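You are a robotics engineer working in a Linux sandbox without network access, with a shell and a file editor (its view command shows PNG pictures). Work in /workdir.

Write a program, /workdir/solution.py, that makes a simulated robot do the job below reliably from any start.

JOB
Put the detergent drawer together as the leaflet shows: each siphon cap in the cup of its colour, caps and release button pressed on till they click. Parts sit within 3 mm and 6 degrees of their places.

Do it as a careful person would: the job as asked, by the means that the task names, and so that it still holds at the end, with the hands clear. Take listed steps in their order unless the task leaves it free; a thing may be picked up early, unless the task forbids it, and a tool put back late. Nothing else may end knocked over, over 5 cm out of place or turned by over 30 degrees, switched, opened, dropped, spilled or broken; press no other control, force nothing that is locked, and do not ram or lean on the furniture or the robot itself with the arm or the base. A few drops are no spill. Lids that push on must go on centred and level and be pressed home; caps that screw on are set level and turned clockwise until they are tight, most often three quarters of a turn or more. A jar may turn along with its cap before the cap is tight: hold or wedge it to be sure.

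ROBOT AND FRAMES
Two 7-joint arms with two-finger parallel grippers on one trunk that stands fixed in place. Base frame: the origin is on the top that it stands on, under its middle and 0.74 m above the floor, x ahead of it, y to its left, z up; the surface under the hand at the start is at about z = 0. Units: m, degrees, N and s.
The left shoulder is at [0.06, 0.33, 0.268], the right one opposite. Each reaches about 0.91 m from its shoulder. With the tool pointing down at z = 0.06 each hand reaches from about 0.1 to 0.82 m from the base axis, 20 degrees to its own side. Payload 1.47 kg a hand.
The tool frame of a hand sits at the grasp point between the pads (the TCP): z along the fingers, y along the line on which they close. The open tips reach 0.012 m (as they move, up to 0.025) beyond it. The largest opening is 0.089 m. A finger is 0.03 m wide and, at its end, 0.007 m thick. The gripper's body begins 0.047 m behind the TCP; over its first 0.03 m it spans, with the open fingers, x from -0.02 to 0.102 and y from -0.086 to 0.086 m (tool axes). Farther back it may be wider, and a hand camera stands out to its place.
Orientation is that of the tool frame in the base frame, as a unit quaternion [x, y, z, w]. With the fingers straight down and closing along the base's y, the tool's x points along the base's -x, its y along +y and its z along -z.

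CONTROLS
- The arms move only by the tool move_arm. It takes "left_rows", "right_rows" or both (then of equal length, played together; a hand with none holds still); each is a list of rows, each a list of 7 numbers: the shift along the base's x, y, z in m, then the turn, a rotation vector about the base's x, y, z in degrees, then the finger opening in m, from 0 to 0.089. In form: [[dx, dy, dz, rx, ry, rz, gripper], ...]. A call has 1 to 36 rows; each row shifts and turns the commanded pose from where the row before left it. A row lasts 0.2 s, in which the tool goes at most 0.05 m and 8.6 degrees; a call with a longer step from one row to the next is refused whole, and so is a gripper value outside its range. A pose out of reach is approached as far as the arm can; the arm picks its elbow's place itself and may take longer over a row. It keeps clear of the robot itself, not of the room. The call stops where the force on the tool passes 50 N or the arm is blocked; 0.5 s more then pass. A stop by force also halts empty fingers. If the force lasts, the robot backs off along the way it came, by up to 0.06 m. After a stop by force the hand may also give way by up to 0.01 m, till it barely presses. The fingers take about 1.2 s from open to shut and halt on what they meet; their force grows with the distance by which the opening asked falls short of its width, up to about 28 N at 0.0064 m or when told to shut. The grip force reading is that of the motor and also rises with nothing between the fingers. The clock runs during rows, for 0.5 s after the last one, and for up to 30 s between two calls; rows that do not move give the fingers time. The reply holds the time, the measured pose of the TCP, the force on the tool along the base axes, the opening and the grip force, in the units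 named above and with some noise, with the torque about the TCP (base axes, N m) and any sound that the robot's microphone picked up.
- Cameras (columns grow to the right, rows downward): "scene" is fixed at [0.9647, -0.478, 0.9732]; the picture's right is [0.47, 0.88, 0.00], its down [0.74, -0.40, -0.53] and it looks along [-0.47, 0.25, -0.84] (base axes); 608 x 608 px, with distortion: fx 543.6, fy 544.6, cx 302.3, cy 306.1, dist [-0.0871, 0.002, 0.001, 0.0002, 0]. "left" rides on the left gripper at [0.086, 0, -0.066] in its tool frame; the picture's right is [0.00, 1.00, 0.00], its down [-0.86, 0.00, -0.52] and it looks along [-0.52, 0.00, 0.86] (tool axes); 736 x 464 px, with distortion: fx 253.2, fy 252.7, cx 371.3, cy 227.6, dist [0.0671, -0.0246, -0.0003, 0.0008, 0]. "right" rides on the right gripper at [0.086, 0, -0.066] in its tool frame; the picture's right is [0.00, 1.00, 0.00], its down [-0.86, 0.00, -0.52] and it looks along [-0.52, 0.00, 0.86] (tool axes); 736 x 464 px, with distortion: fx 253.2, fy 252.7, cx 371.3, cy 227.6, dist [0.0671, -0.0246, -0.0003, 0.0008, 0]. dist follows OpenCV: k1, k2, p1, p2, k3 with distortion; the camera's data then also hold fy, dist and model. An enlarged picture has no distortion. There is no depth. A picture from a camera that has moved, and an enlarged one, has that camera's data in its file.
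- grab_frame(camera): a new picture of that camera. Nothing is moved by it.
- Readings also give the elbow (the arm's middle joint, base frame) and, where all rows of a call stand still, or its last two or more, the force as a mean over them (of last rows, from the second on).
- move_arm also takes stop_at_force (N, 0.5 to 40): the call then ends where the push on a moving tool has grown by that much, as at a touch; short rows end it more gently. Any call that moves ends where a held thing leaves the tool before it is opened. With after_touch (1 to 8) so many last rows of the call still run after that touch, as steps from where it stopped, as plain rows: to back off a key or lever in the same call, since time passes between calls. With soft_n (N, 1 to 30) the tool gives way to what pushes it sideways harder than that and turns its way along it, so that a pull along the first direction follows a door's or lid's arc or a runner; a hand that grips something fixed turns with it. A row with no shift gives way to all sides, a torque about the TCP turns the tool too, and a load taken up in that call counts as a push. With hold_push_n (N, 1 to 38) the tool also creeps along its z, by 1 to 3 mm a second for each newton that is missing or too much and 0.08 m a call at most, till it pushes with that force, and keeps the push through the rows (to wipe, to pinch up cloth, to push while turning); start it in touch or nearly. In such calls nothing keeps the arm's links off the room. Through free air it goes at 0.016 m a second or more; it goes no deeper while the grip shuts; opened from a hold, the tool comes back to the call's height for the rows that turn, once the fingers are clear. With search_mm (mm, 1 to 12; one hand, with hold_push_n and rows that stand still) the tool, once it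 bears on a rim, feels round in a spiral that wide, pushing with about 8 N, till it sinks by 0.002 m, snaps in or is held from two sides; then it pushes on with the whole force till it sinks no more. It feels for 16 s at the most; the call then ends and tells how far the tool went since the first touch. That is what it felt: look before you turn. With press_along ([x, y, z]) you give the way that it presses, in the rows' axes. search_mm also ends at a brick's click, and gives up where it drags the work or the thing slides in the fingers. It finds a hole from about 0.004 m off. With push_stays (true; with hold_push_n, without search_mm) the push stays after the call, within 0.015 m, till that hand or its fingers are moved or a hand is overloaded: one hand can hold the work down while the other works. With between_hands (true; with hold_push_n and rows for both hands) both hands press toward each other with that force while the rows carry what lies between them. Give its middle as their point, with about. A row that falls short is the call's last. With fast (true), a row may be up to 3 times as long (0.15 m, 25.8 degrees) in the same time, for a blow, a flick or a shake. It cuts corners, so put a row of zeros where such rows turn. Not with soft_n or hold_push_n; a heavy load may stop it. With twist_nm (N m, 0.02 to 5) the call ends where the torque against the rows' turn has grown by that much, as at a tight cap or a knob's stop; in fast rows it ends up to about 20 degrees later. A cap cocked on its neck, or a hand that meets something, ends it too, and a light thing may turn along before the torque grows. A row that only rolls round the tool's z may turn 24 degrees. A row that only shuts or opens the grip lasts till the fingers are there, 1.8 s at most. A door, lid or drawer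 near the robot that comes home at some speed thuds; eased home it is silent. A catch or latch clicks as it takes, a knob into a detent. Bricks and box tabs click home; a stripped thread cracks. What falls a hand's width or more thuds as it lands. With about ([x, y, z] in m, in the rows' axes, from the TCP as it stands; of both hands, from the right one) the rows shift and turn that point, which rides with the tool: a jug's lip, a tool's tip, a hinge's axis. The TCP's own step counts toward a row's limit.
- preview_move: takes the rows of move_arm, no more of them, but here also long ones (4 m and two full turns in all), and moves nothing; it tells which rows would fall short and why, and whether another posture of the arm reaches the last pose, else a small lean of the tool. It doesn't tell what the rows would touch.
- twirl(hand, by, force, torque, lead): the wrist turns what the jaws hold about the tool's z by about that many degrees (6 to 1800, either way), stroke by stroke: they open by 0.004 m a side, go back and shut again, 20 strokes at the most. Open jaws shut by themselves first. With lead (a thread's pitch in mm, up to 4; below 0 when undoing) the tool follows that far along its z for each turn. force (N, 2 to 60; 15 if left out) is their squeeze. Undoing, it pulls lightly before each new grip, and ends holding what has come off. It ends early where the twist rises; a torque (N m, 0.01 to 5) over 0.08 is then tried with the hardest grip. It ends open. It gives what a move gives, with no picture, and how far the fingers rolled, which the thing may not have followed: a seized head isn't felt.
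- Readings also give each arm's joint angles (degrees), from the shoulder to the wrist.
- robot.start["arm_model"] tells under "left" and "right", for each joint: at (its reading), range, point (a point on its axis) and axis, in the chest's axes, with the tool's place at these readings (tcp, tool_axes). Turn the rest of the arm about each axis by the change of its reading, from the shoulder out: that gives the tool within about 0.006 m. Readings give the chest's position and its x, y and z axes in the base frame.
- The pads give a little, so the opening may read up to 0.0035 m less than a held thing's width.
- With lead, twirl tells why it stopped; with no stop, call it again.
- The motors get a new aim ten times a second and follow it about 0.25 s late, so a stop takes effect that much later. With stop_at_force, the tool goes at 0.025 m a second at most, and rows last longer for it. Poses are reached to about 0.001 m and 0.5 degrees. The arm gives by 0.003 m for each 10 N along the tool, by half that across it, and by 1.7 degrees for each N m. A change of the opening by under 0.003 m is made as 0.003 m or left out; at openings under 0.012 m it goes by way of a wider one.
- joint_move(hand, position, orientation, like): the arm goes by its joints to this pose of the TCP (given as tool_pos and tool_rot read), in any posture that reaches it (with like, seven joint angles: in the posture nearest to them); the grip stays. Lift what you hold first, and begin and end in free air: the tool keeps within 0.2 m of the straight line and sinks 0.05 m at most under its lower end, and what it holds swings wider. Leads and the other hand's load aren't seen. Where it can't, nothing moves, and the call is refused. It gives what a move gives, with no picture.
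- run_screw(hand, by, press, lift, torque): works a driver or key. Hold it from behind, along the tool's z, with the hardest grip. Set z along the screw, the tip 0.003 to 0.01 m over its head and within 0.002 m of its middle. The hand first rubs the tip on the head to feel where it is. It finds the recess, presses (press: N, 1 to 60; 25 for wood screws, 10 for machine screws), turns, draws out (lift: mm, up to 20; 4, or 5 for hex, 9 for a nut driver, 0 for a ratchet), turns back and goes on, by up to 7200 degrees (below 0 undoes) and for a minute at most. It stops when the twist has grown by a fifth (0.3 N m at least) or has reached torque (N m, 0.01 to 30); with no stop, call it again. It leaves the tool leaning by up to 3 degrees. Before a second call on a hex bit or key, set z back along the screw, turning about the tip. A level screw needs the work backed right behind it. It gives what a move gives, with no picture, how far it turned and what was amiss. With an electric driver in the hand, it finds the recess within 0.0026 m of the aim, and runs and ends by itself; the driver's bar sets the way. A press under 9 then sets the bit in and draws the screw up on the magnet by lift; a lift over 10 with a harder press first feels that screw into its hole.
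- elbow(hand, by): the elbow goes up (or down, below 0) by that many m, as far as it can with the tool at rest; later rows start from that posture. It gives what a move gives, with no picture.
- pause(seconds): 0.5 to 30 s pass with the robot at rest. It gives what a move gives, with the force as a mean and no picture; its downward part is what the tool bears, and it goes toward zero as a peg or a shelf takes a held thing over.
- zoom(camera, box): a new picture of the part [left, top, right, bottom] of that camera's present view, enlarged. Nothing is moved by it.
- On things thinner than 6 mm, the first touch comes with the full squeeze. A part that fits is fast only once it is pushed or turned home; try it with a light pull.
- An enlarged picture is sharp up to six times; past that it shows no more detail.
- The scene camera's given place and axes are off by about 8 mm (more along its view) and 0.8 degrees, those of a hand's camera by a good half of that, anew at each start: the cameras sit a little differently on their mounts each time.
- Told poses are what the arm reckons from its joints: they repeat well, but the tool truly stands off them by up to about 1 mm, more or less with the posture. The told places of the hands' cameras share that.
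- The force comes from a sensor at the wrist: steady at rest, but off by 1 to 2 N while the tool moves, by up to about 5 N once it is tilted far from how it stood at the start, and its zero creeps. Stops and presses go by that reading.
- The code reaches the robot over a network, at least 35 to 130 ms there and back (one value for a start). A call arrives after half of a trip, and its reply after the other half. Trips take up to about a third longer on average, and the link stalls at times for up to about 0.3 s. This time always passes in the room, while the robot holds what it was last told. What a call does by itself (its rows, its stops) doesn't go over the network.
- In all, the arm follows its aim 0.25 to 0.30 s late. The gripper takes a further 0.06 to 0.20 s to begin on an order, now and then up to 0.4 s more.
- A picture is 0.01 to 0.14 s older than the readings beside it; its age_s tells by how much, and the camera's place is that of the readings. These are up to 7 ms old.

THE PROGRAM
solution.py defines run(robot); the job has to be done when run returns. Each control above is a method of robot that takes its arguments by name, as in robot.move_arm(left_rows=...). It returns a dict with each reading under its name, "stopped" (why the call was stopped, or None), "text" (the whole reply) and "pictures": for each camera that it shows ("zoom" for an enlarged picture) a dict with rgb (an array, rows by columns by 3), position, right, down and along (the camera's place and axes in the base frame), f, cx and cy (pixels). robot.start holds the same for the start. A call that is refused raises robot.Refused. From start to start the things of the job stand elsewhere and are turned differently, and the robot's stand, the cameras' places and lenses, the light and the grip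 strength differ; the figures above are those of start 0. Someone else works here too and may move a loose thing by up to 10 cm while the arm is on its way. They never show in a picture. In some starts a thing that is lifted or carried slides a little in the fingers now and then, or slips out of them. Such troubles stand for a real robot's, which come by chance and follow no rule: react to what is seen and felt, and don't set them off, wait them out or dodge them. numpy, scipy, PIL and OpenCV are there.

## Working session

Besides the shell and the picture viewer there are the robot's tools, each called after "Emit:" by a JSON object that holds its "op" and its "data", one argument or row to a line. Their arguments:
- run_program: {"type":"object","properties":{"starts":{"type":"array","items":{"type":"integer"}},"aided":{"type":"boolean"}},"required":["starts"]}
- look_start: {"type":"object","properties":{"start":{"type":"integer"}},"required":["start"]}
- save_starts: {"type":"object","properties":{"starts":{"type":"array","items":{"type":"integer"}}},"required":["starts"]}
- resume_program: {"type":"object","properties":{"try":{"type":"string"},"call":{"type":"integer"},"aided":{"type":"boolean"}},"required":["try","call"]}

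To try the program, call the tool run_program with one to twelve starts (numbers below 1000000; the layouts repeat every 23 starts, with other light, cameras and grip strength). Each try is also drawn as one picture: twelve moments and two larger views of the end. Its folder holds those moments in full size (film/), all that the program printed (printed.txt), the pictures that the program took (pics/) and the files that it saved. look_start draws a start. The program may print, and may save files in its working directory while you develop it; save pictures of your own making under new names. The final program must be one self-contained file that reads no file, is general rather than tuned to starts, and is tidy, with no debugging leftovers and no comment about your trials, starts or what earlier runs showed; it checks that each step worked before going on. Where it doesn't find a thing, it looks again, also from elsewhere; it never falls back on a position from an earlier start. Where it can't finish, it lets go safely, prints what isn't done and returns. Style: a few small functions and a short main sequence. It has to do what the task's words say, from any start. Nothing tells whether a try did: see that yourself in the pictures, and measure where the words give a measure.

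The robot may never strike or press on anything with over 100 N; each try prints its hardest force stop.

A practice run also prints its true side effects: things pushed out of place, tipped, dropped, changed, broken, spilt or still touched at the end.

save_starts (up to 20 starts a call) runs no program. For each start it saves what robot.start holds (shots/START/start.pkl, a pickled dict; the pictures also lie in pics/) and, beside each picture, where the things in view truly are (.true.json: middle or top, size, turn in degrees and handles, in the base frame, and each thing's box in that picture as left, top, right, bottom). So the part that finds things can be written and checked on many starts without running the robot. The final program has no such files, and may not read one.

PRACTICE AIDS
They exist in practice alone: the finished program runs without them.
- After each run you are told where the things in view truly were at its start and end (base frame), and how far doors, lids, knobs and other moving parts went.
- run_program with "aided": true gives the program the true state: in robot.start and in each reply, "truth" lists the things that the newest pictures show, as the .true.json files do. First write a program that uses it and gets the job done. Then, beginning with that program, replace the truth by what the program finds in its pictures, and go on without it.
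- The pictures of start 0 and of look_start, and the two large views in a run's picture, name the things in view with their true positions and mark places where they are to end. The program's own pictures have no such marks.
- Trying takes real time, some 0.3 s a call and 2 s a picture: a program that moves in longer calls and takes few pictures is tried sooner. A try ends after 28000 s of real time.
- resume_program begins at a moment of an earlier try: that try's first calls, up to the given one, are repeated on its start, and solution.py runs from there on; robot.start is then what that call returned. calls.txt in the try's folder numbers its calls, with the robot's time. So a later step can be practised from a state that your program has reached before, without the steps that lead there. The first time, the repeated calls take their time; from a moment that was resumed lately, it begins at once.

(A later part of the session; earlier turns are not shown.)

Emit:
{"op": "run_program", "data": {
  "starts": [4,8,9,21,2,5,11,12],
  "aided": true
}}

```text
start 4: the program ran to its end; ended at 783 s after 479 calls; force stops 0; side effects: none; picture: runs/026_start4/film.png
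truly, at the start (base frame, m): detergent drawer middle [0.269, -0.5, 0.023], turned -11.0 degrees; drawer divider middle [0.654, -0.412, 0.036], turned -34.0 degrees; liquid flap middle [0.629, -0.449, 0.035], turned 56.0 degrees; softener cup middle [0.441, -0.671, 0.016], turned 180.0 degrees; bleach cup middle [0.56, -0.77, 0.016], turned 77.0 degrees; cup cover middle [0.151, -0.226, 0.009], turned -42.0 degrees; drawer front middle [0.001, -0.135, 0.029], turned -61.0 degrees; blue siphon cap middle [0.403, -0.335, 0.008], turned 76.0 degrees; green siphon cap middle [0.518, -0.373, 0.008], turned -73.0 degrees; release button middle [0.202, -0.122, 0.009], turned 136.0 degrees; leaflet middle [0.433, -0.068, 0.133], turned -58.0 degrees
truly, at the end (base frame, m): detergent drawer middle [0.274, -0.5, 0.023], turned -12.0 degrees; drawer divider middle [0.277, -0.501, 0.032], turned -12.0 degrees; liquid flap middle [0.311, -0.538, 0.031], turned -12.0 degrees; softener cup middle [0.236, -0.462, 0.02], turned -12.0 degrees; bleach cup middle [0.307, -0.477, 0.02], turned -12.0 degrees; cup cover middle [0.266, -0.468, 0.045], turned -12.0 degrees; drawer front middle [0.166, -0.477, 0.03], turned -12.0 degrees; blue siphon cap middle [0.213, -0.457, 0.03], turned 66.0 degrees; green siphon cap middle [0.32, -0.48, 0.03], turned -60.0 degrees; release button middle [0.358, -0.486, 0.039], turned -61.0 degrees
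clock 782.2 calls 479 pics 156 cpu 167 wall 2418

start 8: the program ran to its end; ended at 901 s after 550 calls; force stops 0; side effects: none; picture: runs/026_start8/film.png
truly, at the start (base frame, m): detergent drawer middle [0.225, -0.474, 0.023], turned -53.0 degrees; drawer divider middle [0.492, -0.487, 0.036], turned -53.0 degrees; liquid flap middle [0.457, -0.514, 0.035], turned 37.0 degrees; softener cup middle [0.377, -0.603, 0.016], turned 12.0 degrees; bleach cup middle [0.489, -0.692, 0.016], turned 107.0 degrees; cup cover middle [0.284, -0.274, 0.009], turned -124.0 degrees; drawer front middle [0.151, -0.159, 0.029], turned 118.0 degrees; blue siphon cap middle [0.447, -0.306, 0.008], turned 32.0 degrees; green siphon cap middle [0.404, -0.374, 0.008], turned 111.0 degrees; release button middle [0.375, -0.309, 0.009], turned -155.0 degrees; leaflet middle [0.54, -0.117, 0.133], turned -52.0 degrees; slotted block middle [0.474, -0.501, 0.01], turned -53.0 degrees
truly, at the end (base frame, m): detergent drawer middle [0.227, -0.477, 0.023], turned -54.0 degrees; drawer divider middle [0.229, -0.48, 0.032], turned -54.0 degrees; liquid flap middle [0.229, -0.53, 0.031], turned -53.0 degrees; softener cup middle [0.225, -0.424, 0.02], turned -54.0 degrees; bleach cup middle [0.267, -0.482, 0.02], turned -54.0 degrees; cup cover middle [0.243, -0.448, 0.045], turned -54.0 degrees; drawer front middle [0.162, -0.388, 0.03], turned -54.0 degrees; blue siphon cap middle [0.211, -0.405, 0.03], turned -162.0 degrees; green siphon cap middle [0.275, -0.493, 0.03], turned 33.0 degrees; release button middle [0.299, -0.523, 0.039], turned -65.0 degrees; slotted block middle [0.474, -0.501, 0.01], turned -54.0 degrees; leaflet middle [0.54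, -0.117, 0.133], turned -52.0 degrees
[131] green cup: it has slipped out of the fingers
[379] front: it has slipped out of the fingers
[412] front: it is not where it was
[420] front: it is not where it was
[428] front: it is not where it was
[436] front: it is not where it was
[467] front: it has slipped out of the fingers
[483] front: it has slipped out of the fingers
clock 900.6 calls 550 pics 185 cpu 236 wall 2723

start 9: the program ran to its end; ended at 681 s after 427 calls; force stops 0; side effects: none; picture: runs/026_start9/film.png
truly, at the start (base frame, m): detergent drawer middle [0.332, -0.294, 0.023], turned -43.0 degrees; drawer divider middle [0.637, -0.346, 0.036], turned -45.0 degrees; liquid flap middle [0.606, -0.377, 0.035], turned 45.0 degrees; softener cup middle [0.481, -0.438, 0.016], turned -12.0 degrees; bleach cup middle [0.258, -0.417, 0.016], turned -69.0 degrees; cup cover middle [0.132, -0.193, 0.009], turned -35.0 degrees; drawer front middle [0.155, 0.048, 0.029], turned 53.0 degrees; blue siphon cap middle [0.459, -0.247, 0.008], turned -135.0 degrees; green siphon cap middle [0.342, -0.603, 0.008], turned 89.0 degrees; release button middle [0.201, -0.055, 0.009], turned 42.0 degrees; leaflet middle [0.489, -0.019, 0.133], turned -47.0 degrees; slotted block middle [0.621, -0.361, 0.01], turned -45.0 degrees
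truly, at the end (base frame, m): detergent drawer middle [0.336, -0.295, 0.023], turned -43.0 degrees; drawer divider middle [0.338, -0.297, 0.032], turned -43.0 degrees; liquid flap middle [0.348, -0.346, 0.031], turned 137.0 degrees; softener cup middle [0.324, -0.243, 0.02], turned -43.0 degrees; bleach cup middle [0.376, -0.292, 0.02], turned -43.0 degrees; cup cover middle [0.345, -0.262, 0.045], turned -44.0 degrees; drawer front middle [0.256, -0.219, 0.03], turned -43.0 degrees; blue siphon cap middle [0.306, -0.226, 0.03], turned 102.0 degrees; green siphon cap middle [0.386, -0.301, 0.03], turned 75.0 degrees; release button middle [0.415, -0.327, 0.039], turned -48.0 degrees; leaflet middle [0.489, -0.019, 0.133], turned -47.0 degrees; slotted block middle [0.62, -0.362, 0.01], turned -45.0 degrees
[179] blue cap: it has slipped out of the fingers
clock 680.2 calls 427 pics 153 cpu 171 wall 2144

start 21: the program ran to its end; ended at 1029 s after 599 calls; force stops 0; side effects: none; picture: runs/026_start21/film.png
truly, at the start (base frame, m): detergent drawer middle [0.255, -0.415, 0.023], turned 115.0 degrees; drawer divider middle [0.606, -0.471, 0.036], turned -55.0 degrees; liquid flap middle [0.57, -0.496, 0.035], turned 35.0 degrees; softener cup middle [0.517, -0.564, 0.016], turned -18.0 degrees; bleach cup middle [0.461, -0.299, 0.016], turned -64.0 degrees; cup cover middle [0.014, -0.216, 0.009], turned -132.0 degrees; drawer front middle [0.271, -0.095, 0.029], turned 171.0 degrees; blue siphon cap middle [0.07, -0.442, 0.008], turned 125.0 degrees; green siphon cap middle [0.505, -0.742, 0.008], turned -43.0 degrees; release button middle [0.172, -0.241, 0.009], turned -8.0 degrees; leaflet middle [0.543, -0.101, 0.133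], turned -47.0 degrees
truly, at the end (base frame, m): detergent drawer middle [0.257, -0.416, 0.023], turned 115.0 degrees; drawer divider middle [0.256, -0.413, 0.032], turned -65.0 degrees; liquid flap middle [0.266, -0.363, 0.031], turned -65.0 degrees; softener cup middle [0.248, -0.468, 0.02], turned 114.0 degrees; bleach cup middle [0.219, -0.403, 0.02], turned 114.0 degrees; cup cover middle [0.236, -0.441, 0.045], turned 115.0 degrees; drawer front middle [0.303, -0.516, 0.03], turned 115.0 degrees; blue siphon cap middle [0.258, -0.49, 0.03], turned 56.0 degrees; green siphon cap middle [0.213, -0.391, 0.03], turned -114.0 degrees; release button middle [0.196, -0.356, 0.039], turned 116.0 degrees; slotted block middle [0.588, -0.484, 0.01], turned -55.0 degrees
[57] divider: no way there
[142] green cup: it has slipped out of the fingers
[200] green cup: it has slipped out of the fingers
[213] green cup: it is not where it was
[351] green cap: it has slipped out of the fingers
[374] green cap: it has slipped out of the fingers
clock 1028.8 calls 599 pics 187 cpu 269 wall 3080

start 2: the program ran to its end; ended at 17 s after 14 calls; force stops 0; side effects: none; picture: runs/026_start2/film.png
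truly, at the start (base frame, m): detergent drawer middle [0.333, -0.172, 0.023], turned -54.0 degrees; drawer divider middle [0.435, -0.386, 0.036], turned -50.0 degrees; liquid flap middle [0.401, -0.414, 0.035], turned 40.0 degrees; softener cup middle [0.351, -0.506, 0.016], turned -62.0 degrees; bleach cup middle [0.287, -0.317, 0.016], turned -87.0 degrees; cup cover middle [0.104, -0.187, 0.009], turned 72.0 degrees; drawer front middle [0.185, 0.098, 0.029], turned -90.0 degrees; blue siphon cap middle [0.182, -0.331, 0.008], turned -9.0 degrees; green siphon cap middle [0.491, -0.308, 0.008], turned -89.0 degrees; release button middle [0.184, -0.061, 0.009], turned 72.0 degrees; leaflet middle [0.534, -0.026, 0.133], turned -53.0 degrees; slotted block middle [0.418, -0.4, 0.01], turned -50.0 degrees
truly, at the end (base frame, m): detergent drawer middle [0.333, -0.172, 0.023], turned -54.0 degrees; drawer divider middle [0.435, -0.386, 0.036], turned -50.0 degrees; liquid flap middle [0.401, -0.414, 0.035], turned 40.0 degrees; softener cup middle [0.351, -0.506, 0.016], turned -62.0 degrees; bleach cup middle [0.287, -0.317, 0.016], turned -87.0 degrees; cup cover middle [0.104, -0.187, 0.009], turned 72.0 degrees; drawer front middle [0.185, 0.098, 0.029], turned -90.0 degrees; blue siphon cap middle [0.182, -0.331, 0.008], turned -9.0 degrees; green siphon cap middle [0.491, -0.308, 0.008], turned -89.0 degrees; release button middle [0.184, -0.061, 0.009], turned 72.0 degrees
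[14] no way there; not done: divider, flap, blue cup, green cup, blue cap, green cap, cover, button
clock 16.8 calls 14 pics 7 cpu 7 wall 49

start 5: the program ran to its end; ended at 671 s after 434 calls; force stops 0; side effects: none; picture: runs/026_start5/film.png
truly, at the start (base frame, m): detergent drawer middle [0.323, -0.374, 0.023], turned -121.0 degrees; drawer divider middle [0.619, -0.425, 0.036], turned -50.0 degrees; liquid flap middle [0.586, -0.453, 0.035], turned 40.0 degrees; softener cup middle [0.346, -0.627, 0.016], turned -52.0 degrees; bleach cup middle [0.493, -0.605, 0.016], turned -120.0 degrees; cup cover middle [0.357, -0.15, 0.009], turned -59.0 degrees; drawer front middle [0.14, -0.09, 0.029], turned -159.0 degrees; blue siphon cap middle [0.151, -0.23, 0.008], turned 11.0 degrees; green siphon cap middle [0.493, -0.7, 0.008], turned 34.0 degrees; release button middle [0.221, -0.283, 0.009], turned -60.0 degrees; leaflet middle [0.564, -0.071, 0.133], turned -45.0 degrees
truly, at the end (base frame, m): detergent drawer middle [0.326, -0.374, 0.023], turned -121.0 degrees; drawer divider middle [0.324, -0.377, 0.032], turned -121.0 degrees; liquid flap middle [0.278, -0.396, 0.031], turned 59.0 degrees; softener cup middle [0.375, -0.352, 0.02], turned -121.0 degrees; bleach cup middle [0.336, -0.412, 0.02], turned -121.0 degrees; cup cover middle [0.358, -0.377, 0.045], turned -122.0 degrees; drawer front middle [0.384, -0.28, 0.03], turned -121.0 degrees; blue siphon cap middle [0.387, -0.331, 0.03], turned -132.0 degrees; green siphon cap middle [0.329, -0.423, 0.03], turned 46.0 degrees; release button middle [0.311, -0.458, 0.039], turned -138.0 degrees; leaflet middle [0.564, -0.071, 0.133], turned -45.0 degrees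; slotted block middle [0.603, -0.439, 0.01], turned -50.0 degrees
[109] flap: no place to put the flap down
[306] cover: it is not where it was
clock 671.2 calls 434 pics 153 cpu 143 wall 2080

start 11: the program ran to its end; ended at 734 s after 455 calls; force stops 0; side effects: none; picture: runs/026_start11/film.png
truly, at the start (base frame, m): detergent drawer middle [0.327, -0.242, 0.023], turned 43.0 degrees; drawer divider middle [0.613, -0.423, 0.036], turned -16.0 degrees; liquid flap middle [0.601, -0.465, 0.035], turned 74.0 degrees; softener cup middle [0.428, -0.376, 0.016], turned -7.0 degrees; bleach cup middle [0.304, -0.566, 0.016], turned 17.0 degrees; cup cover middle [0.075, -0.149, 0.009], turned -138.0 degrees; drawer front middle [0.218, -0.096, 0.029], turned -126.0 degrees; blue siphon cap middle [0.322, -0.094, 0.008], turned 127.0 degrees; green siphon cap middle [0.61, -0.611, 0.008], turned -94.0 degrees; release button middle [0.168, -0.346, 0.009], turned 32.0 degrees; leaflet middle [0.551, -0.07, 0.133], turned -51.0 degrees; slotted block middle [0.607, -0.444, 0.01], turned -16.0 degrees
truly, at the end (base frame, m): detergent drawer middle [0.33, -0.24, 0.023], turned 43.0 degrees; drawer divider middle [0.333, -0.238, 0.032], turned 43.0 degrees; liquid flap middle [0.382, -0.232, 0.031], turned 42.0 degrees; softener cup middle [0.277, -0.248, 0.02], turned 43.0 degrees; bleach cup middle [0.331, -0.2, 0.02], turned 43.0 degrees; cup cover middle [0.299, -0.228, 0.045], turned 43.0 degrees; drawer front middle [0.249, -0.315, 0.03], turned 43.0 degrees; blue siphon cap middle [0.259, -0.265, 0.03], turned 2.0 degrees; green siphon cap middle [0.34, -0.191, 0.03], turned -68.0 degrees; release button middle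 [0.367, -0.163, 0.039], turned -134.0 degrees; slotted block middle [0.607, -0.444, 0.01], turned -16.0 degrees; leaflet middle [0.551, -0.07, 0.133], turned -51.0 degrees
[119] green cup: it is not where it was
[182] blue cap: no way there
[308] button: no way there
[314] button: no way there
[320] button: no view of that place
[325] button: no view of that place
[330] button: no view of that place
[335] button: no view of that place
clock 732.8 calls 455 pics 152 cpu 197 wall 2164

start 12: the program ran to its end; ended at 555 s after 348 calls; force stops 0; side effects: none; picture: runs/026_start12/film.png
truly, at the start (base frame, m): detergent drawer middle [0.482, -0.254, 0.023], turned -122.0 degrees; drawer divider middle [0.221, -0.141, 0.036], turned 121.0 degrees; liquid flap middle [0.259, -0.119, 0.035], turned -149.0 degrees; softener cup middle [0.375, 0.015, 0.016], turned -64.0 degrees; bleach cup middle [0.276, -0.301, 0.016], turned -109.0 degrees; cup cover middle [0.522, -0.501, 0.009], turned -107.0 degrees; drawer front middle [0.616, -0.299, 0.029], turned 129.0 degrees; blue siphon cap middle [0.326, -0.231, 0.008], turned -176.0 degrees; green siphon cap middle [0.087, -0.209, 0.008], turned 179.0 degrees; release button middle [0.327, -0.43, 0.009], turned -165.0 degrees; leaflet middle [0.251, -0.557, 0.133], turned 137.0 degrees; slotted block middle [0.24, -0.13, 0.01], turned 121.0 degrees
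truly, at the end (base frame, m): detergent drawer middle [0.49, -0.251, 0.023], turned -123.0 degrees; drawer divider middle [0.488, -0.254, 0.032], turned 57.0 degrees; liquid flap middle [0.442, -0.271, 0.031], turned 57.0 degrees; softener cup middle [0.54, -0.229, 0.02], turned -123.0 degrees; bleach cup middle [0.5, -0.29, 0.02], turned -123.0 degrees; cup cover middle [0.523, -0.254, 0.045], turned -123.0 degrees; drawer front middle [0.55, -0.158, 0.03], turned -123.0 degrees; blue siphon cap middle [0.553, -0.209, 0.03], turned 76.0 degrees; green siphon cap middle [0.493, -0.3, 0.03], turned -61.0 degrees; release button middle [0.473, -0.334, 0.039], turned -3.0 degrees; slotted block middle [0.24, -0.13, 0.01], turned 121.0 degrees
[238] cover: it is not where it was
clock 554.0 calls 348 pics 134 cpu 115 wall 1728
```

```bash
cd /workdir && ls runs/026_start2 && cat src/tail.py && W=200 tmp/lg 026_start2 | tail -30
```

```text
calls.txt
film
film.png
fits.pkl
log.txt
pics
printed.txt
solution.py


# ================================================================ DEV
import pickle, sys, os, traceback, re
np.set_printoptions(precision=1, suppress=True, linewidth=220)
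_LOG = open('log.txt', 'w'); _S = dict(call=0, clock=0, pic=0, truth={}, views={}, fits=[], bench=None)
_T0 = time.time()
def log(*a): _print(f"[{_S['call']:4d} {_S['clock']:5.0f} {time.time() - _T0:4.0f}]", *a, file=_LOG, flush=True)
_print = print
def print(*a):
    log('PRINT', *a); _S['n'] = _S.get('n', 0) + 1
    if _S['n'] < 9 or 'not done' in str(a[0]): _print(f"[{_S['call']}]", *[str(x)[:70] for x in a])
_NAMES = {'detergent drawer':'drawer','drawer divider':'divider','liquid flap':'flap','softener cup':'blue cup','bleach cup':'green cup','cup cover':'cover','drawer front':'front','blue siphon cap':'blue cap','green siphon cap':'green cap','release button':'button','leaflet':'leaflet','slotted block':'block'}
class _Proxy:
    def __init__(s, r): s.r, s.start, s.Refused = r, r.start, r.Refused
    def __getattr__(s, name):
        def call(**k):
            _S['call'] += 1
            try: out = getattr(s.r, name)(**k)
            except s.Refused as e:
                log(name, 'REFUSED', e, np.round(k.get('like', 0))); raise
            _S['clock'] = out.get('clock', _S['clock'])
            if name in ('zoom', 'grab_frame'):
                _S['pic'] += 1
                _S['truth'] = {}
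                tr = out.get('truth') or []
                for t in (tr.get('things', []) if isinstance(tr, dict) else tr): _S['truth'][_NAMES.get(t['name'], t['name'])] = t
                log(' zoom', k['camera'], 'pic', _S['pic'], np.round(k['box']).astype(int))
            elif name == 'preview_move':
                if 'every row' not in out['text']: log(' preview', out['text'][-170:])
            else:
                h = k.get('hand') or ('left' if 'left_rows' in k else 'right')
                what = ''
                if name == 'move_arm':
                    rows = np.array(k[h + '_rows']); what = f"n{len(rows)} d{rows[:, :3].sum(0) * 1000} r{rows[:, 3:6].sum(0)} o{rows[-1, 6] * 1000:.1f} " + ' '.join(f'{a}={b}' for a, b in k.items() if 'rows' not in a)
                else: what = f"dq{abs(np.array(out[h + '_joint angles']) - k['like']).max():.1f} q{np.round(out[h + '_joint angles']).astype(int)}" + (f" LIKE{np.round(k['like'])}" if abs(np.array(out[h + '_joint angles']) - k['like']).max() > 10 else '') if 'like' in k else str(k)
                extra = [l for l in out['text'].split('\n') if l.strip() and 'joints allow' not in l and not re.match(r'\s*(clock|left_|right_|chest)', l)]
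                log(' ' + name, h[0], what, '-> p', np.array(out[h + '_tool_pos']) * 1000, 'F', np.array(out[h + '_wrist_force']), f"w{out[h + '_gripper_width'] * 1000:.1f} g{out[h + '_grip_force']}", ' / '.join(extra)[:330])
            return out
        return call
_vinit = View.__init__
def _v(s, picture, *a):
    _vinit(s, picture, *a); s.n = _S['pic']; s.call = _S['call']; s.truth = _S['truth']
View.__init__ = _v
_fit = fit
def _keep(view):
    if view.n not in _S['views']: _S['views'][view.n] = dict(T=view.T, told=view.told, f=view.focal, mid=view.middle, cast=view.cast, clear=np.packbits(view.clear), size=view.size, call=view.call, truth=view.truth)
def fit(views, thing, T, spread, others=(), axes=np.eye(3)):
    out = _fit(views, thing, T, spread, others, axes)
    for view in views:
        _keep(view)
        _S['fits'].append(dict(pic=view.n, name=thing.name, T0=T, spread=spread, axes=axes, others={o.name: o.T for o in others}, own=thing.T, riders=[r.name for r in thing.riders], out=tuple(out), rec=_S.get('rec')))
    if not _S.get('rec'): _say('fit', view, thing, out, T)
    return out
_une = unearth
def unearth(views, part, spot, others):
    _S['rec'] = True; t0 = time.process_time(); [_keep(v) for v in views]
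    dig = dict(pics=[v.n for v in views], name=part.name, spot=spot, others={o.name: o.T for o in others}, riders=[r.name for r in _S['drawer'].riders]); _S.setdefault('digs', []).append(dig)
    try: out = _une(views, part, spot, others)
    finally: _S['rec'] = False
    dig['out'] = tuple(out)
    _say(f'UNEARTH {[v.n for v in views]} cpu{time.process_time() - t0:.0f}', next((v for v in views if part.name in v.truth), views[0]), part, out)
    return out
_DROPS = eval(open('/workdir/tmp/drops.txt').read()) if os.path.exists('/workdir/tmp/drops.txt') else None
def _maybe_drop(arm, phase):
    if not _DROPS or not arm.load: return
    if 'plan' not in _S:
        rng = _S['rng'] = np.random.default_rng(int(os.getcwd().split('start')[-1]) + _DROPS['seed'])
        _S['plan'] = {n: rng.choice(_DROPS['phases']) for n in _DROPS['parts'] if rng.random() < _DROPS['p']}; log('PLAN', _S['plan'])
    if _S['plan'].get(arm.load.name) not in phase: return
    what = _S['plan'].pop(arm.load.name); log('DROP', arm.load.name, what)
    if what in ('aside', 'way'): arm.move(pose(_S['rng'].normal(size=3) * [20, 20, 0] + 10 * Z) @ arm.T)
    load, arm.load = arm.load, None; keep = arm.opening; arm.open_to(arm.width + 8); arm.load = load; arm.open_to(keep)
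    log('DROP did not fall')
_lu = line_up
def line_up(bench, part, height):
    _maybe_drop(bench.arm, ('over', 'aside')); out = _lu(bench, part, height); _maybe_drop(bench.arm, ('mouth',)); return out
_pu = pick_up
def pick_up(bench, planner):
    out = _pu(bench, planner); g = planner.grasps; log('  grasp w', g.width[out], 'cost', g.cost[out].round(1), 'onward', planner.onward[out].round(1), 'lean', np.degrees(np.arccos(min(1, -bench.arm.T[2, 2]))).round()); _maybe_drop(bench.arm, ('lift', 'way')); return out
def _say(tag, view, thing, out, T=None):
    t = view.truth.get(thing.name); s = ''
    if T is not None: d = difference(T, out.T); s += f' d{thing.centre(out.T) - thing.centre(T)} r{d[1]}'
    if t: s += f" ERR{thing.centre(out.T) - 1000 * np.array(t['centre'])} yaw{t['yaw']} tilt{t['tilt']}"
    log(f'   {tag} {thing.name} q{out.quality:.2f} e{out.evidence:.0f} c{thing.centre(out.T)} yaw{np.degrees(np.arctan2(out.T[1, 0], out.T[0, 0])):.1f} z{np.round(out.T[:3, 2], 2).tolist()}' + s)
_rec = recognise
def recognise(views, thing, *a):
    _S['rec'] = True; view = views[-1]
    try: out = _rec(views, thing, *a)
    finally: _S['rec'] = False
    if out: _say('rec', view, thing, out[0]); log('      rivals', [(round(float(f.evidence)), round(float(thing.apart(f.T, out[0].T)))) for f in out[1:6] if np.isfinite(f.evidence)])
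    else: log('   rec', thing.name, 'nothing')
    return out
def _wrap(owner, name):
    f = owner[name] if isinstance(owner, dict) else getattr(owner, name)
    def g(*a, **k):
        log(name.upper(), *[x.name if isinstance(x, Thing) else [t.name for t in x] if isinstance(x, list) and x and isinstance(x[0], Thing) else np.round(x, 1) for x in a if isinstance(x, (Thing, int, float)) or isinstance(x, np.ndarray) and x.size <= 3 or isinstance(x, list) and x and isinstance(x[0], Thing)])
        if name == 'fit_part':
            b = a[0]; _S['drawer'] = b.drawer; r = b.robot; ov = b.overview; b.robot = b.arm.robot = b.idle.robot = None; b.overview = []
            pickle.dump(dict(bench=_state(b), part=a[1].name), open(f"state_{_S['call']}.pkl", 'wb')); b.robot = b.arm.robot = b.idle.robot = r; b.overview = ov
        out = f(*a, **k)
        if name == 'calibrate': log('  mount', *[np.round(v, 2).tolist() for v in difference(np.eye(4), a[0].arm.mount)], a[0].drawer.T[:3, 3])
        if name in ('look_at_seat', 'press', 'insert'): log('  ->', out, *([round(a[1].apart(a[1].T, a[1].home()), 1), carry(inv(a[1].home()), a[1].centre())[0] - a[1].middle] if name != 'press' else []))
        if name == 'fence': log('  ->', a[0].leaflet[:3, 3], np.degrees(np.arctan2(a[0].leaflet[1, 0], a[0].leaflet[0, 0])))
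        return out
    owner.__setitem__(name, g) if isinstance(owner, dict) else setattr(owner, name, g)
def _state(b):
    simple = lambda o: {k: v for k, v in vars(o).items() if k in ('T', 'known', 'astray', 'bias', 'mount', 'cast', 'opening', 'room', 'lens', 'leaflet', 'table', 'spread', 'scene_box')}
    return dict(side=b.arm.side, bench=simple(b), arm=simple(b.arm), idle=simple(b.idle), things={t.name: (simple(t), [r.name for r in t.riders]) for t in b.things})
for _n in ('survey', 'park', 'calibrate', 'identify', 'look_round', 'look', 'face', 'fence', 'measure_leaflet', 'rummage'):
    if hasattr(Bench, _n): _wrap(Bench, _n)
for _n in ('approach', 'pick_up', 'set_down', 'line_up', 'insert', 'lower', 'press', 'look_at_seat', 'fit_part', 'recover', 'fetch'):
    if _n in globals(): _wrap(globals(), _n)
_run = run
def run(robot):
    try:
        if os.path.exists('/workdir/tmp/resume.py'): exec(open('/workdir/tmp/resume.py').read(), globals()); _resume(_Proxy(robot))
        else: _run(_Proxy(robot))
    except Exception: log(traceback.format_exc()); _print(traceback.format_exc()[-600:])
    finally: pickle.dump(dict(views=_S['views'], fits=_S['fits'], digs=_S.get('digs', [])), open('fits.pkl', 'wb')); _print('clock', _S['clock'], 'calls', _S['call'], 'pics', _S['pic'], 'cpu', round(time.process_time()), 'wall', round(time.time() - _T0))
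[0 0 1] SURVEY
[1 2 4] mv l n5 d[0. 0. 226.3] o89.0 -> p [460. -53.5 450.4] F [0.2 -0.3 -0.4] w88.7 g0.0 
[4 4 10] mv l n5 d[0. 0. 0.] r[0. 0. 115.] o89.0 -> p [459.4 -53.2 449.7] F [0.2 -0.2 -0.3] w88.7 g0.0 
[7 5 15] mv l n5 d[0. 0. 0.] r[0. 0. 115.] o89.0 -> p [459. -53. 450.5] F [-0.1 0.2 -0.4] w88.7 g0.0 
[10 5 29] FENCE
[10 5 29] -> [452.8 -86.5 0.] -53.76369179596016
[10 5 30] PARK
[11 13 43] joint_move l dq2.1 q[55 -29 7 80 26 125 94] -> p [45.1 94.4 597.8] F [0. -0.1 0.3] w88.7 g0.2 
[12 15 47] joint_move l dq33.3 q[97 -68 33 124 34 116 127] LIKE[63. -86. 27. 119. 43. 138. 100.] -> p [-189.2 330.2 378.8] F [0.1 -0.5 -0.3] w88.7 g0.0 
[13 16 48] joint_move l dq31.2 q[95 -69 33 123 35 117 126] LIKE[63. -86. 27. 119. 43. 138. 100.] -> p [-189.4 329.9 379.3] F [0.1 -0.2 -0.3] w88.7 g0.0 
[14 17 49] joint_move l dq29.2 q[93 -70 33 123 36 118 124] LIKE[63. -86. 27. 119. 43. 138. 100.] -> p [-189.4 329.7 379.3] F [0.1 0.1 -0.5] w88.7 g0.1 
[14 17 49] PRINT no way there; not done: divider, flap, blue cup, green cup, blue cap, green cap, cover, button, front
[14 17 49] RECOVER
```

```bash
cd /workdir && W=190 tmp/lg 026_start21 50 62; echo; W=190 tmp/lg 026_start11 176 185; echo; W=190 tmp/lg 026_start11 300 345
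```

```text
[50 88 219] fit divider q0.93 e436 c[607.1 -474. 118.5] yaw124.6 z[0.0, 0.0, 1.0] d[-0.1 -0.4 -0.] r[-0.4 0.2 -0.1] ERR[0.1 -3. -0.5] yaw-55.0 tilt0
[50 88 219] grasp w 32.0 cost 2.6 onward 1.2 lean 1.0
[50 88 219] INSERT divider
[51 90 228] joint_move r dq4.1 q[4 2 -13 116 48 19 -32] -> p [679.7 -429.4 336.1] F [-0.1 0.1 -0.2] w31.8 g27.6 
[52 90 230] joint_move REFUSED it found no way there; nothing moved [28. -17. -33. 132. 97. -21. -17.]
[53 91 235] joint_move r dq1.2 q[15 -8 -22 125 72 -1 -23] -> p [629.4 -486.4 378.9] F [0.3 0.4 0.4] w31.8 g27.9 
[54 91 236] joint_move REFUSED it found no way there; nothing moved [33. -22. -38. 137. 109. -31. -12.]
[55 93 240] joint_move r dq2.2 q[22 -15 -28 131 91 -15 -18] -> p [559.3 -527.5 351.6] F [0.3 0.2 0.6] w31.8 g28.1 
[56 93 240] joint_move REFUSED it found no way there; nothing moved [37. -26. -41. 140. 119. -38. -10.]
[57 94 244] joint_move r dq2.0 q[28 -20 -32 136 105 -26 -13] -> p [493.4 -536.8 303.4] F [0.3 0.4 -0.2] w31.8 g27.8 
[57 94 244] PRINT divider: no way there
[57 94 244] RECOVER
[57 94 244] INSERT divider
[58 96 250] joint_move r dq2.1 q[4 -23 -16 138 63 -31 4] -> p [490.9 -606. 461.2] F [0.6 0.6 -0.3] w31.8 g27.8 
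[59 97 256] joint_move r dq1.4 q[-17 -26 -1 140 23 -37 19] -> p [496.2 -553.6 595.9] F [0. 0.3 0.1] w31.8 g27.4 
[60 99 261] joint_move r dq2.4 q[-35 -28 12 142 -18 -42 34] -> p [523.4 -427.7 609.4] F [0.1 0.3 0.] w31.8 g28.1 
[61 100 269] joint_move r dq5.0 q[-52 -30 23 145 -60 -46 50] -> p [533.9 -332.7 473.2] F [-0.3 0.1 -0.3] w31.8 g27.6 
[62 102 277] joint_move r dq3.9 q[-72 -32 37 146 -104 -51 69] -> p [454.1 -335.9 274.9] F [-0.3 0.5 -0.2] w31.8 g28.5 

[176 276 800] joint_move r dq1.5 q[80 -13 -22 139 49 13 -48] -> p [343.6 112.1 280.8] F [0. -0.3 0.1] w15.7 g28.1 
[177 276 800] joint_move REFUSED it found no way there; nothing moved [89. -24. -40. 144. 96. -22. -101.]
[178 277 804] joint_move r dq3.4 q[84 -19 -30 142 69 -5 -71] -> p [426.7 31.6 303.6] F [-0.2 -0.3 0.4] w15.7 g28.1 
[179 277 805] joint_move REFUSED it found no way there; nothing moved [91. -27. -44. 145. 107. -31. -113.]
[180 278 808] joint_move r dq4.8 q[83 -22 -33 144 87 -16 -89] -> p [456.2 -57. 279.1] F [-0.2 0.4 0.2] w15.7 g27.8 
[181 278 809] joint_move REFUSED it found no way there; nothing moved [91. -29. -45. 147. 115. -37. -122.]
[182 279 812] joint_move r dq1.9 q[85 -26 -38 146 103 -26 -107] -> p [448.9 -126.8 244.9] F [-0.2 0.3 -0.6] w15.7 g28.0 
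[182 279 812] PRINT blue cap: no way there
[182 279 812] RECOVER
[182 279 812] INSERT blue cap
[183 281 818] joint_move r dq0.6 q[78 -24 -41 146 132 -38 -106] -> p [382.1 -239.1 172.7] F [-0.1 0.3 0.2] w15.7 g28.0 
[184 282 822] joint_move r dq1.4 q[72 -22 -44 147 160 -50 -103] -> p [265.4 -272.1 146.] F [0.2 0.1 0.1] w15.7 g28.2 
[184 282 822] LINE_UP blue cap [0. 0. 26.]
[185 282 825] fit drawer q0.92 e2589 c[329. -242.6 22.3] yaw42.0 z[0.0, 0.0, 1.0] d[-1. -0.9 -0.1] r[-0.2 0.2 0.] ERR[1. -1.6 -0.7] yaw43.0 tilt0
[185 282 825] fit drawer q0.92 e2597 c[329. -242.6 22.3] yaw42.0 z[0.0, 0.0, 1.0] d[-1. -1. -0.1] r[-0.2 0.2 -0.] ERR[1. -1.6 -0.7] yaw43.0 tilt0

[300 450 1340] fit drawer q0.89 e1708 c[330.3 -240.7 22.8] yaw42.0 z[-0.0, 0.0, 1.0] d[0.2 0.2 -0.2] r[-0.1 -0.1 0.] ERR[2.3 0.3 -0.2] yaw43.0 tilt0
[300 450 1340] fit drawer q0.89 e1696 c[330.3 -240.7 22.8] yaw42.0 z[-0.0, 0.0, 1.0] d[0.2 0.2 -0.2] r[-0.1 -0.1 0.] ERR[2.3 0.3 -0.2] yaw43.0 tilt0
[301 450 1342] fit cover q0.94 e448 c[299.9 -228.6 45.2] yaw42.0 z[0.0, -0.0, 1.0] d[0.2 -0.2 0.4] r[0.3 0.1 -0.] ERR[1.9 0.4 0.2] yaw42.0 tilt0
[301 450 1342] -> True 0.7 [0. -0.2 0.4]
[301 450 1342] FIT_PART button
[301 450 1342] PICK_UP
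[301 450 1342] APPROACH
[302 459 1360] joint_move r dq0.6 q[3 -44 16 163 -2 71 20] -> p [264.6 -306.5 163.4] F [-0.1 0. 0.3] w88.8 g0.1 
[303 459 1360] joint_move REFUSED it found no way there; nothing moved [-45. -51. 65. 160. 17. 90. 133.]
[304 461 1364] joint_move r dq0.5 q[-21 -48 41 162 8 81 76] -> p [221.7 -332. 156.7] F [0.1 -0.3 0.4] w88.8 g0.1 
[305 461 1364] joint_move REFUSED it found no way there; nothing moved [-45. -51. 65. 160. 17. 90. 133.]
[306 462 1367] joint_move r dq2.0 q[-31 -49 51 162 12 86 106] -> p [196.3 -339.4 146.8] F [0.1 -0.1 0.3] w88.8 g0.2 
[307 462 1368] joint_move REFUSED it found no way there; nothing moved [-45. -51. 65. 160. 17. 90. 133.]
[308 464 1370] joint_move r dq1.3 q[-37 -50 57 161 14 88 120] -> p [181.7 -341.8 141.] F [-0.1 -0.7 0.4] w88.8 g0.1 
[308 464 1370] PRINT button: no way there
[308 464 1370] RECOVER
[308 464 1370] PICK_UP
[308 464 1370] APPROACH
[309 464 1383] joint_move REFUSED it found no way there; nothing moved [-6. -45. 20. 168. 1. 83. 153.]
[310 469 1386] joint_move r dq0.6 q[-21 -48 39 165 8 86 137] -> p [181.3 -342.6 144.5] F [0.1 -0.8 0.1] w88.8 g0.1 
[311 469 1386] joint_move REFUSED it found no way there; nothing moved [-6. -45. 20. 168. 1. 83. 153.]
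[312 470 1388] joint_move r dq1.1 q[-14 -48 30 167 5 85 145] -> p [178.6 -341.8 141.1] F [0. -0.5 0.4] w88.8 g0.1 
[313 470 1389] joint_move REFUSED it found no way there; nothing moved [-6. -45. 20. 168. 1. 83. 153.]
[314 471 1390] joint_move r dq1.1 q[-10 -47 26 168 4 84 148] -> p [176.7 -340.7 138.7] F [0. -0.5 0.4] w88.8 g0.0 
[314 471 1390] PRINT button: no way there
[314 471 1390] RECOVER
[314 471 1390] PICK_UP
[314 471 1390] APPROACH
[315 478 1407] mv r n1 d[0. 0. 0.] o34.0 -> p [176.7 -340.7 138.6] F [0. -0.7 0.6] w33.6 g0.0 
[316 481 1414] joint_move r dq0.9 q[-25 -29 -15 163 9 87 19] -> p [169.7 -349.1 135.] F [0. -0.7 0.5] w33.6 g0.1 
[316 481 1414] LOOK button
[316 481 1414] IDENTIFY ['button'] [170.2 -345.6 9.6]
[317 481 1416] rec button q0.92 e68 c[170.5 -347.2 9.4] yaw-148.9 z[-0.86, -0.52, -0.0] ERR[2.5 -1.2 0.4] yaw32.0 tilt90
[317 481 1416] fit button q0.92 e69 c[170.5 -347.3 9.6] yaw28.2 z[-0.86, -0.52, 0.0] d[0.3 -1.7 0.] r[0. -0. -0.3] ERR[2.5 -1.3 0.6] yaw32.0 tilt90
[317 481 1416] fit button q0.92 e69 c[170.5 -347.4 9.6] yaw26.9 z[-0.86, -0.52, 0.0] d[0.4 -1.8 0.1] r[0. -0. -0.4] ERR[2.5 -1.4 0.6] yaw32.0 tilt90
[318 481 1417] preview d fall short: row 3, 4, 5, 6, 7, 8, 9, 10 (row 3: the arm would meet the robot's body; short by 0.004 m and 0.0 degrees; another posture of the arm reaches the last po
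[319 488 1432] joint_move r dq3.8 q[17 -76 -56 170 -26 94 66] -> p [167.8 -345.7 135.6] F [-0.2 -0.8 0.3] w33.6 g0.0 
[319 488 1432] LOOK button
[319 488 1432] IDENTIFY ['button'] [170.5 -347.4 9.6]
[320 488 1434] rec button q0.90 e69 c[170.6 -346.5 9.8] yaw-131.8 z[-0.86, -0.52, -0.0] ERR[2.6 -0.5 0.8] yaw32.0 tilt90
[320 488 1434] fit button q0.88 e66 c[170.7 -346.8 10.2] yaw-133.1 z[-0.86, -0.52, -0.0] d[0.2 0.6 0.6] r[0. -0.1 0.1] ERR[2.7 -0.8 1.2] yaw32.0 tilt90
[320 488 1434] fit button q0.90 e68 c[170.7 -346.7 10.1] yaw20.4 z[-0.85, -0.52, 0.0] d[0.1 0.7 0.4] r[0. -0. 0.1] ERR[2.7 -0.7 1.1] yaw32.0 tilt90
[320 488 1434] FACE [170.6 -346.5 9.8] 110 30.9
[320 488 1434] PRINT button: no view of that place
[320 488 1434] RECOVER
[321 490 1438] mv r n1 d[0. 0. 0.] o41.6 -> p [167.8 -345.8 135.6] F [-0.2 -0.9 0.2] w41.6 g0.0 
[322 491 1440] mv r n1 d[0. 0. 0.] o89.0 -> p [168.4 -346.2 135.3] F [3. -0.9 -1.4] w88.8 g0.0 
[322 491 1440] PICK_UP
[322 491 1440] APPROACH
[323 498 1458] mv r n1 d[0. 0. 0.] o34.0 -> p [167.3 -346. 135.7] F [-0.6 -0.9 0.] w33.6 g0.1 
[324 499 1460] joint_move r dq4.1 q[17 -76 -55 170 -26 94 66] -> p [167.3 -345.3 135.6] F [-0.6 -0.8 -0.1] w33.6 g0.1 
[324 499 1460] LOOK button
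[324 499 1460] IDENTIFY ['button'] [170.6 -346.5 9.8]
[325 499 1462] rec button q0.88 e67 c[170.6 -346.4 9.6] yaw-149.3 z[-0.86, -0.52, -0.0] ERR[2.6 -0.4 0.6] yaw32.0 tilt90
[325 499 1462] fit button q0.88 e67 c[170.8 -346.6 10.] yaw-148.9 z[-0.86, -0.52, -0.0] d[0.2 -0.1 0.1] r[0.1 -0.2 -0.2] ERR[2.8 -0.6 1.] yaw32.0 tilt90
[325 499 1462] fit button q0.88 e67 c[170.8 -346.6 10.] yaw-148.6 z[-0.86, -0.52, -0.0] d[0.2 -0.1 0.1] r[0.1 -0.1 -0.2] ERR[2.8 -0.6 1.] yaw32.0 tilt90
[325 499 1462] FACE [170.6 -346.4 9.6] 110 30.9
[325 499 1462] PRINT button: no view of that place
[325 499 1462] RECOVER
[326 501 1465] mv r n1 d[0. 0. 0.] o41.6 -> p [167.3 -345.4 135.6] F [-0.4 -0.9 0.1] w41.6 g0.0 
[327 503 1469] mv r n1 d[0. 0. 0.] o89.0 -> p [168.9 -344.6 135.3] F [2.8 -1. -1.2] w88.8 g0.1 
[327 503 1469] PICK_UP
[327 503 1469] APPROACH
[328 508 1483] mv r n1 d[0. 0. 0.] o34.0 -> p [167.3 -345.1 135.3] F [-0.5 -0.7 0.2] w33.9 g0.1 
[329 509 1485] joint_move r dq3.8 q[17 -76 -56 170 -27 94 67] -> p [167.3 -345.1 135.3] F [-0.4 -0.8 0.5] w33.9 g0.0 
[329 509 1485] LOOK button
[329 509 1485] IDENTIFY ['button'] [170.6 -346.4 9.6]
[330 509 1487] rec button q0.88 e67 c[170.7 -346.5 9.6] yaw-150.8 z[-0.86, -0.52, -0.0] ERR[2.7 -0.5 0.6] yaw32.0 tilt90
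[330 509 1487] fit button q0.88 e66 c[170.8 -346.7 9.9] yaw-149.2 z[-0.86, -0.52, -0.0] d[0.1 -0.3 0.3] r[0.1 -0.2 -0.1] ERR[2.8 -0.7 0.9] yaw32.0 tilt90
[330 509 1487] fit button q0.88 e67 c[170.7 -346.7 9.8] yaw-149.0 z[-0.86, -0.52, -0.0] d[0.1 -0.3 0.2] r[0.1 -0.1 -0.1] ERR[2.7 -0.7 0.8] yaw32.0 tilt90
[330 509 1487] FACE [170.7 -346.5 9.6] 110 31.0
[330 509 1488] PRINT button: no view of that place
[330 509 1488] RECOVER
[331 511 1490] mv r n1 d[0. 0. 0.] o41.9 -> p [167.3 -345.1 135.2] F [-0.5 -0.8 0.4] w41.9 g0.2 
[332 513 1493] mv r n1 d[0. 0. 0.] o89.0 -> p [168.3 -345.1 135.1] F [3.1 -0.4 -0.7] w88.8 g0.0 
[332 513 1493] PICK_UP
[332 513 1493] APPROACH
[333 518 1508] mv r n1 d[0. 0. 0.] o34.0 -> p [167.8 -344.9 135.3] F [-0.3 -1.1 0.5] w33.6 g0.0 
[334 519 1510] joint_move r dq3.9 q[17 -76 -56 170 -27 94 66] -> p [167.8 -344.8 135.3] F [-0.2 -0.9 0.2] w33.6 g0.0 
[334 519 1511] LOOK button
[334 519 1511] IDENTIFY ['button'] [170.7 -346.5 9.6]
[335 519 1512] rec button q0.86 e64 c[170.6 -346.4 9.7] yaw-151.2 z[-0.86, -0.51, -0.0] ERR[2.6 -0.4 0.7] yaw32.0 tilt90
[335 519 1512] fit button q0.81 e57 c[170.8 -346.6 10.1] yaw-150.0 z[-0.86, -0.51, -0.01] d[0.2 -0.1 0.5] r[0.3 -0.5 -0.7] ERR[2.8 -0.6 1.1] yaw32.0 tilt90
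[335 519 1512] fit button q0.83 e60 c[170.8 -346.5 9.9] yaw-150.0 z[-0.86, -0.51, -0.01] d[0.1 0. 0.3] r[0.1 -0.2 -0.5] ERR[2.8 -0.5 0.9] yaw32.0 tilt90
[335 519 1512] FACE [170.6 -346.4 9.7] 110 31.1
[335 519 1513] PRINT button: no view of that place
[335 519 1513] RECOVER
[336 521 1516] mv r n1 d[0. 0. 0.] o41.6 -> p [167.8 -345.4 135.3] F [-0.2 -1.2 0.5] w41.6 g0.0 
[337 522 1520] mv r n1 d[0. 0. 0.] o89.0 -> p [168.3 -345.5 135.5] F [3.1 -1. -1.3] w88.8 g0.0 
[337 522 1520] PICK_UP
[337 522 1520] APPROACH
[338 529 1538] mv r n1 d[0. 0. 0.] o34.0 -> p [167.7 -345.3 135.2] F [0.2 -1. 0.3] w33.6 g0.1 
[339 530 1541] joint_move r dq3.8 q[22 -84 -60 169 -31 99 73] -> p [167.7 -345.1 135.2] F [-0.1 -0.8 0.4] w33.6 g0.1 
[339 530 1541] LOOK button
[339 530 1541] IDENTIFY ['button'] [170.6 -346.4 9.7]
[340 530 1543] rec button q0.88 e66 c[170.7 -346.3 9.8] yaw-146.3 z[-0.86, -0.52, -0.0] ERR[2.7 -0.3 0.8] yaw32.0 tilt90
[340 530 1543] fit button q0.83 e60 c[171. -346.5 10.2] yaw-150.1 z[-0.86, -0.51, -0.01] d[0.3 -0.1 0.5] r[0.2 -0.3 -0.3] ERR[3. -0.5 1.2] yaw32.0 tilt90
[340 530 1543] fit button q0.86 e64 c[170.8 -346.4 10.1] yaw-150.4 z[-0.86, -0.51, -0.0] d[0.2 -0.1 0.4] r[0.1 -0.1 0.] ERR[2.8 -0.4 1.1] yaw32.0 tilt90
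[340 530 1543] FACE [170.7 -346.3 9.8] 110 31.3
[340 530 1544] PRINT button: no view of that place
[340 530 1544] RECOVER
[341 532 1547] mv r n1 d[0. 0. 0.] o41.6 -> p [167.6 -345.4 135.2] F [-0.3 -0.9 0.6] w41.6 g0.1 
[342 534 1550] mv r n1 d[0. 0. 0.] o89.0 -> p [168.9 -345.4 135.2] F [3.1 -0.7 -0.5] w88.8 g0.1 
[342 534 1550] PICK_UP
[342 534 1550] APPROACH
[343 540 1567] mv r n1 d[0. 0. 0.] o34.0 -> p [167.7 -345.5 135.3] F [0. -0.9 0.4] w34.4 g0.1 
[343 540 1567] LOOK button
[343 540 1567] IDENTIFY ['button'] [170.7 -346.3 9.8]
[344 540 1569] rec button q0.88 e67 c[170.5 -346.2 9.7] yaw-149.0 z[-0.86, -0.52, -0.0] ERR[2.5 -0.2 0.7] yaw32.0 tilt90
[344 540 1569] fit button q0.89 e67 c[170.6 -346.5 10.1] yaw-148.9 z[-0.86, -0.52, -0.0] d[-0.1 -0.2 0.3] r[0.1 -0.1 -0.1] ERR[2.6 -0.5 1.1] yaw32.0 tilt90
[344 540 1569] fit button q0.89 e67 c[170.6 -346.4 10.] yaw-148.5 z[-0.86, -0.52, -0.0] d[-0.1 -0.2 0.2] r[0. -0.1 -0.1] ERR[2.6 -0.4 1.] yaw32.0 tilt90
[344 540 1569] FACE [170.5 -346.2 9.7] 110 31.1
[344 540 1570] PRINT button: no view of that place
[344 540 1570] RECOVER
[345 542 1573] mv r n1 d[0. 0. 0.] o42.4 -> p [167.7 -345.5 135.3] F [0.1 -1. 0.2] w42.4 g0.0 
```

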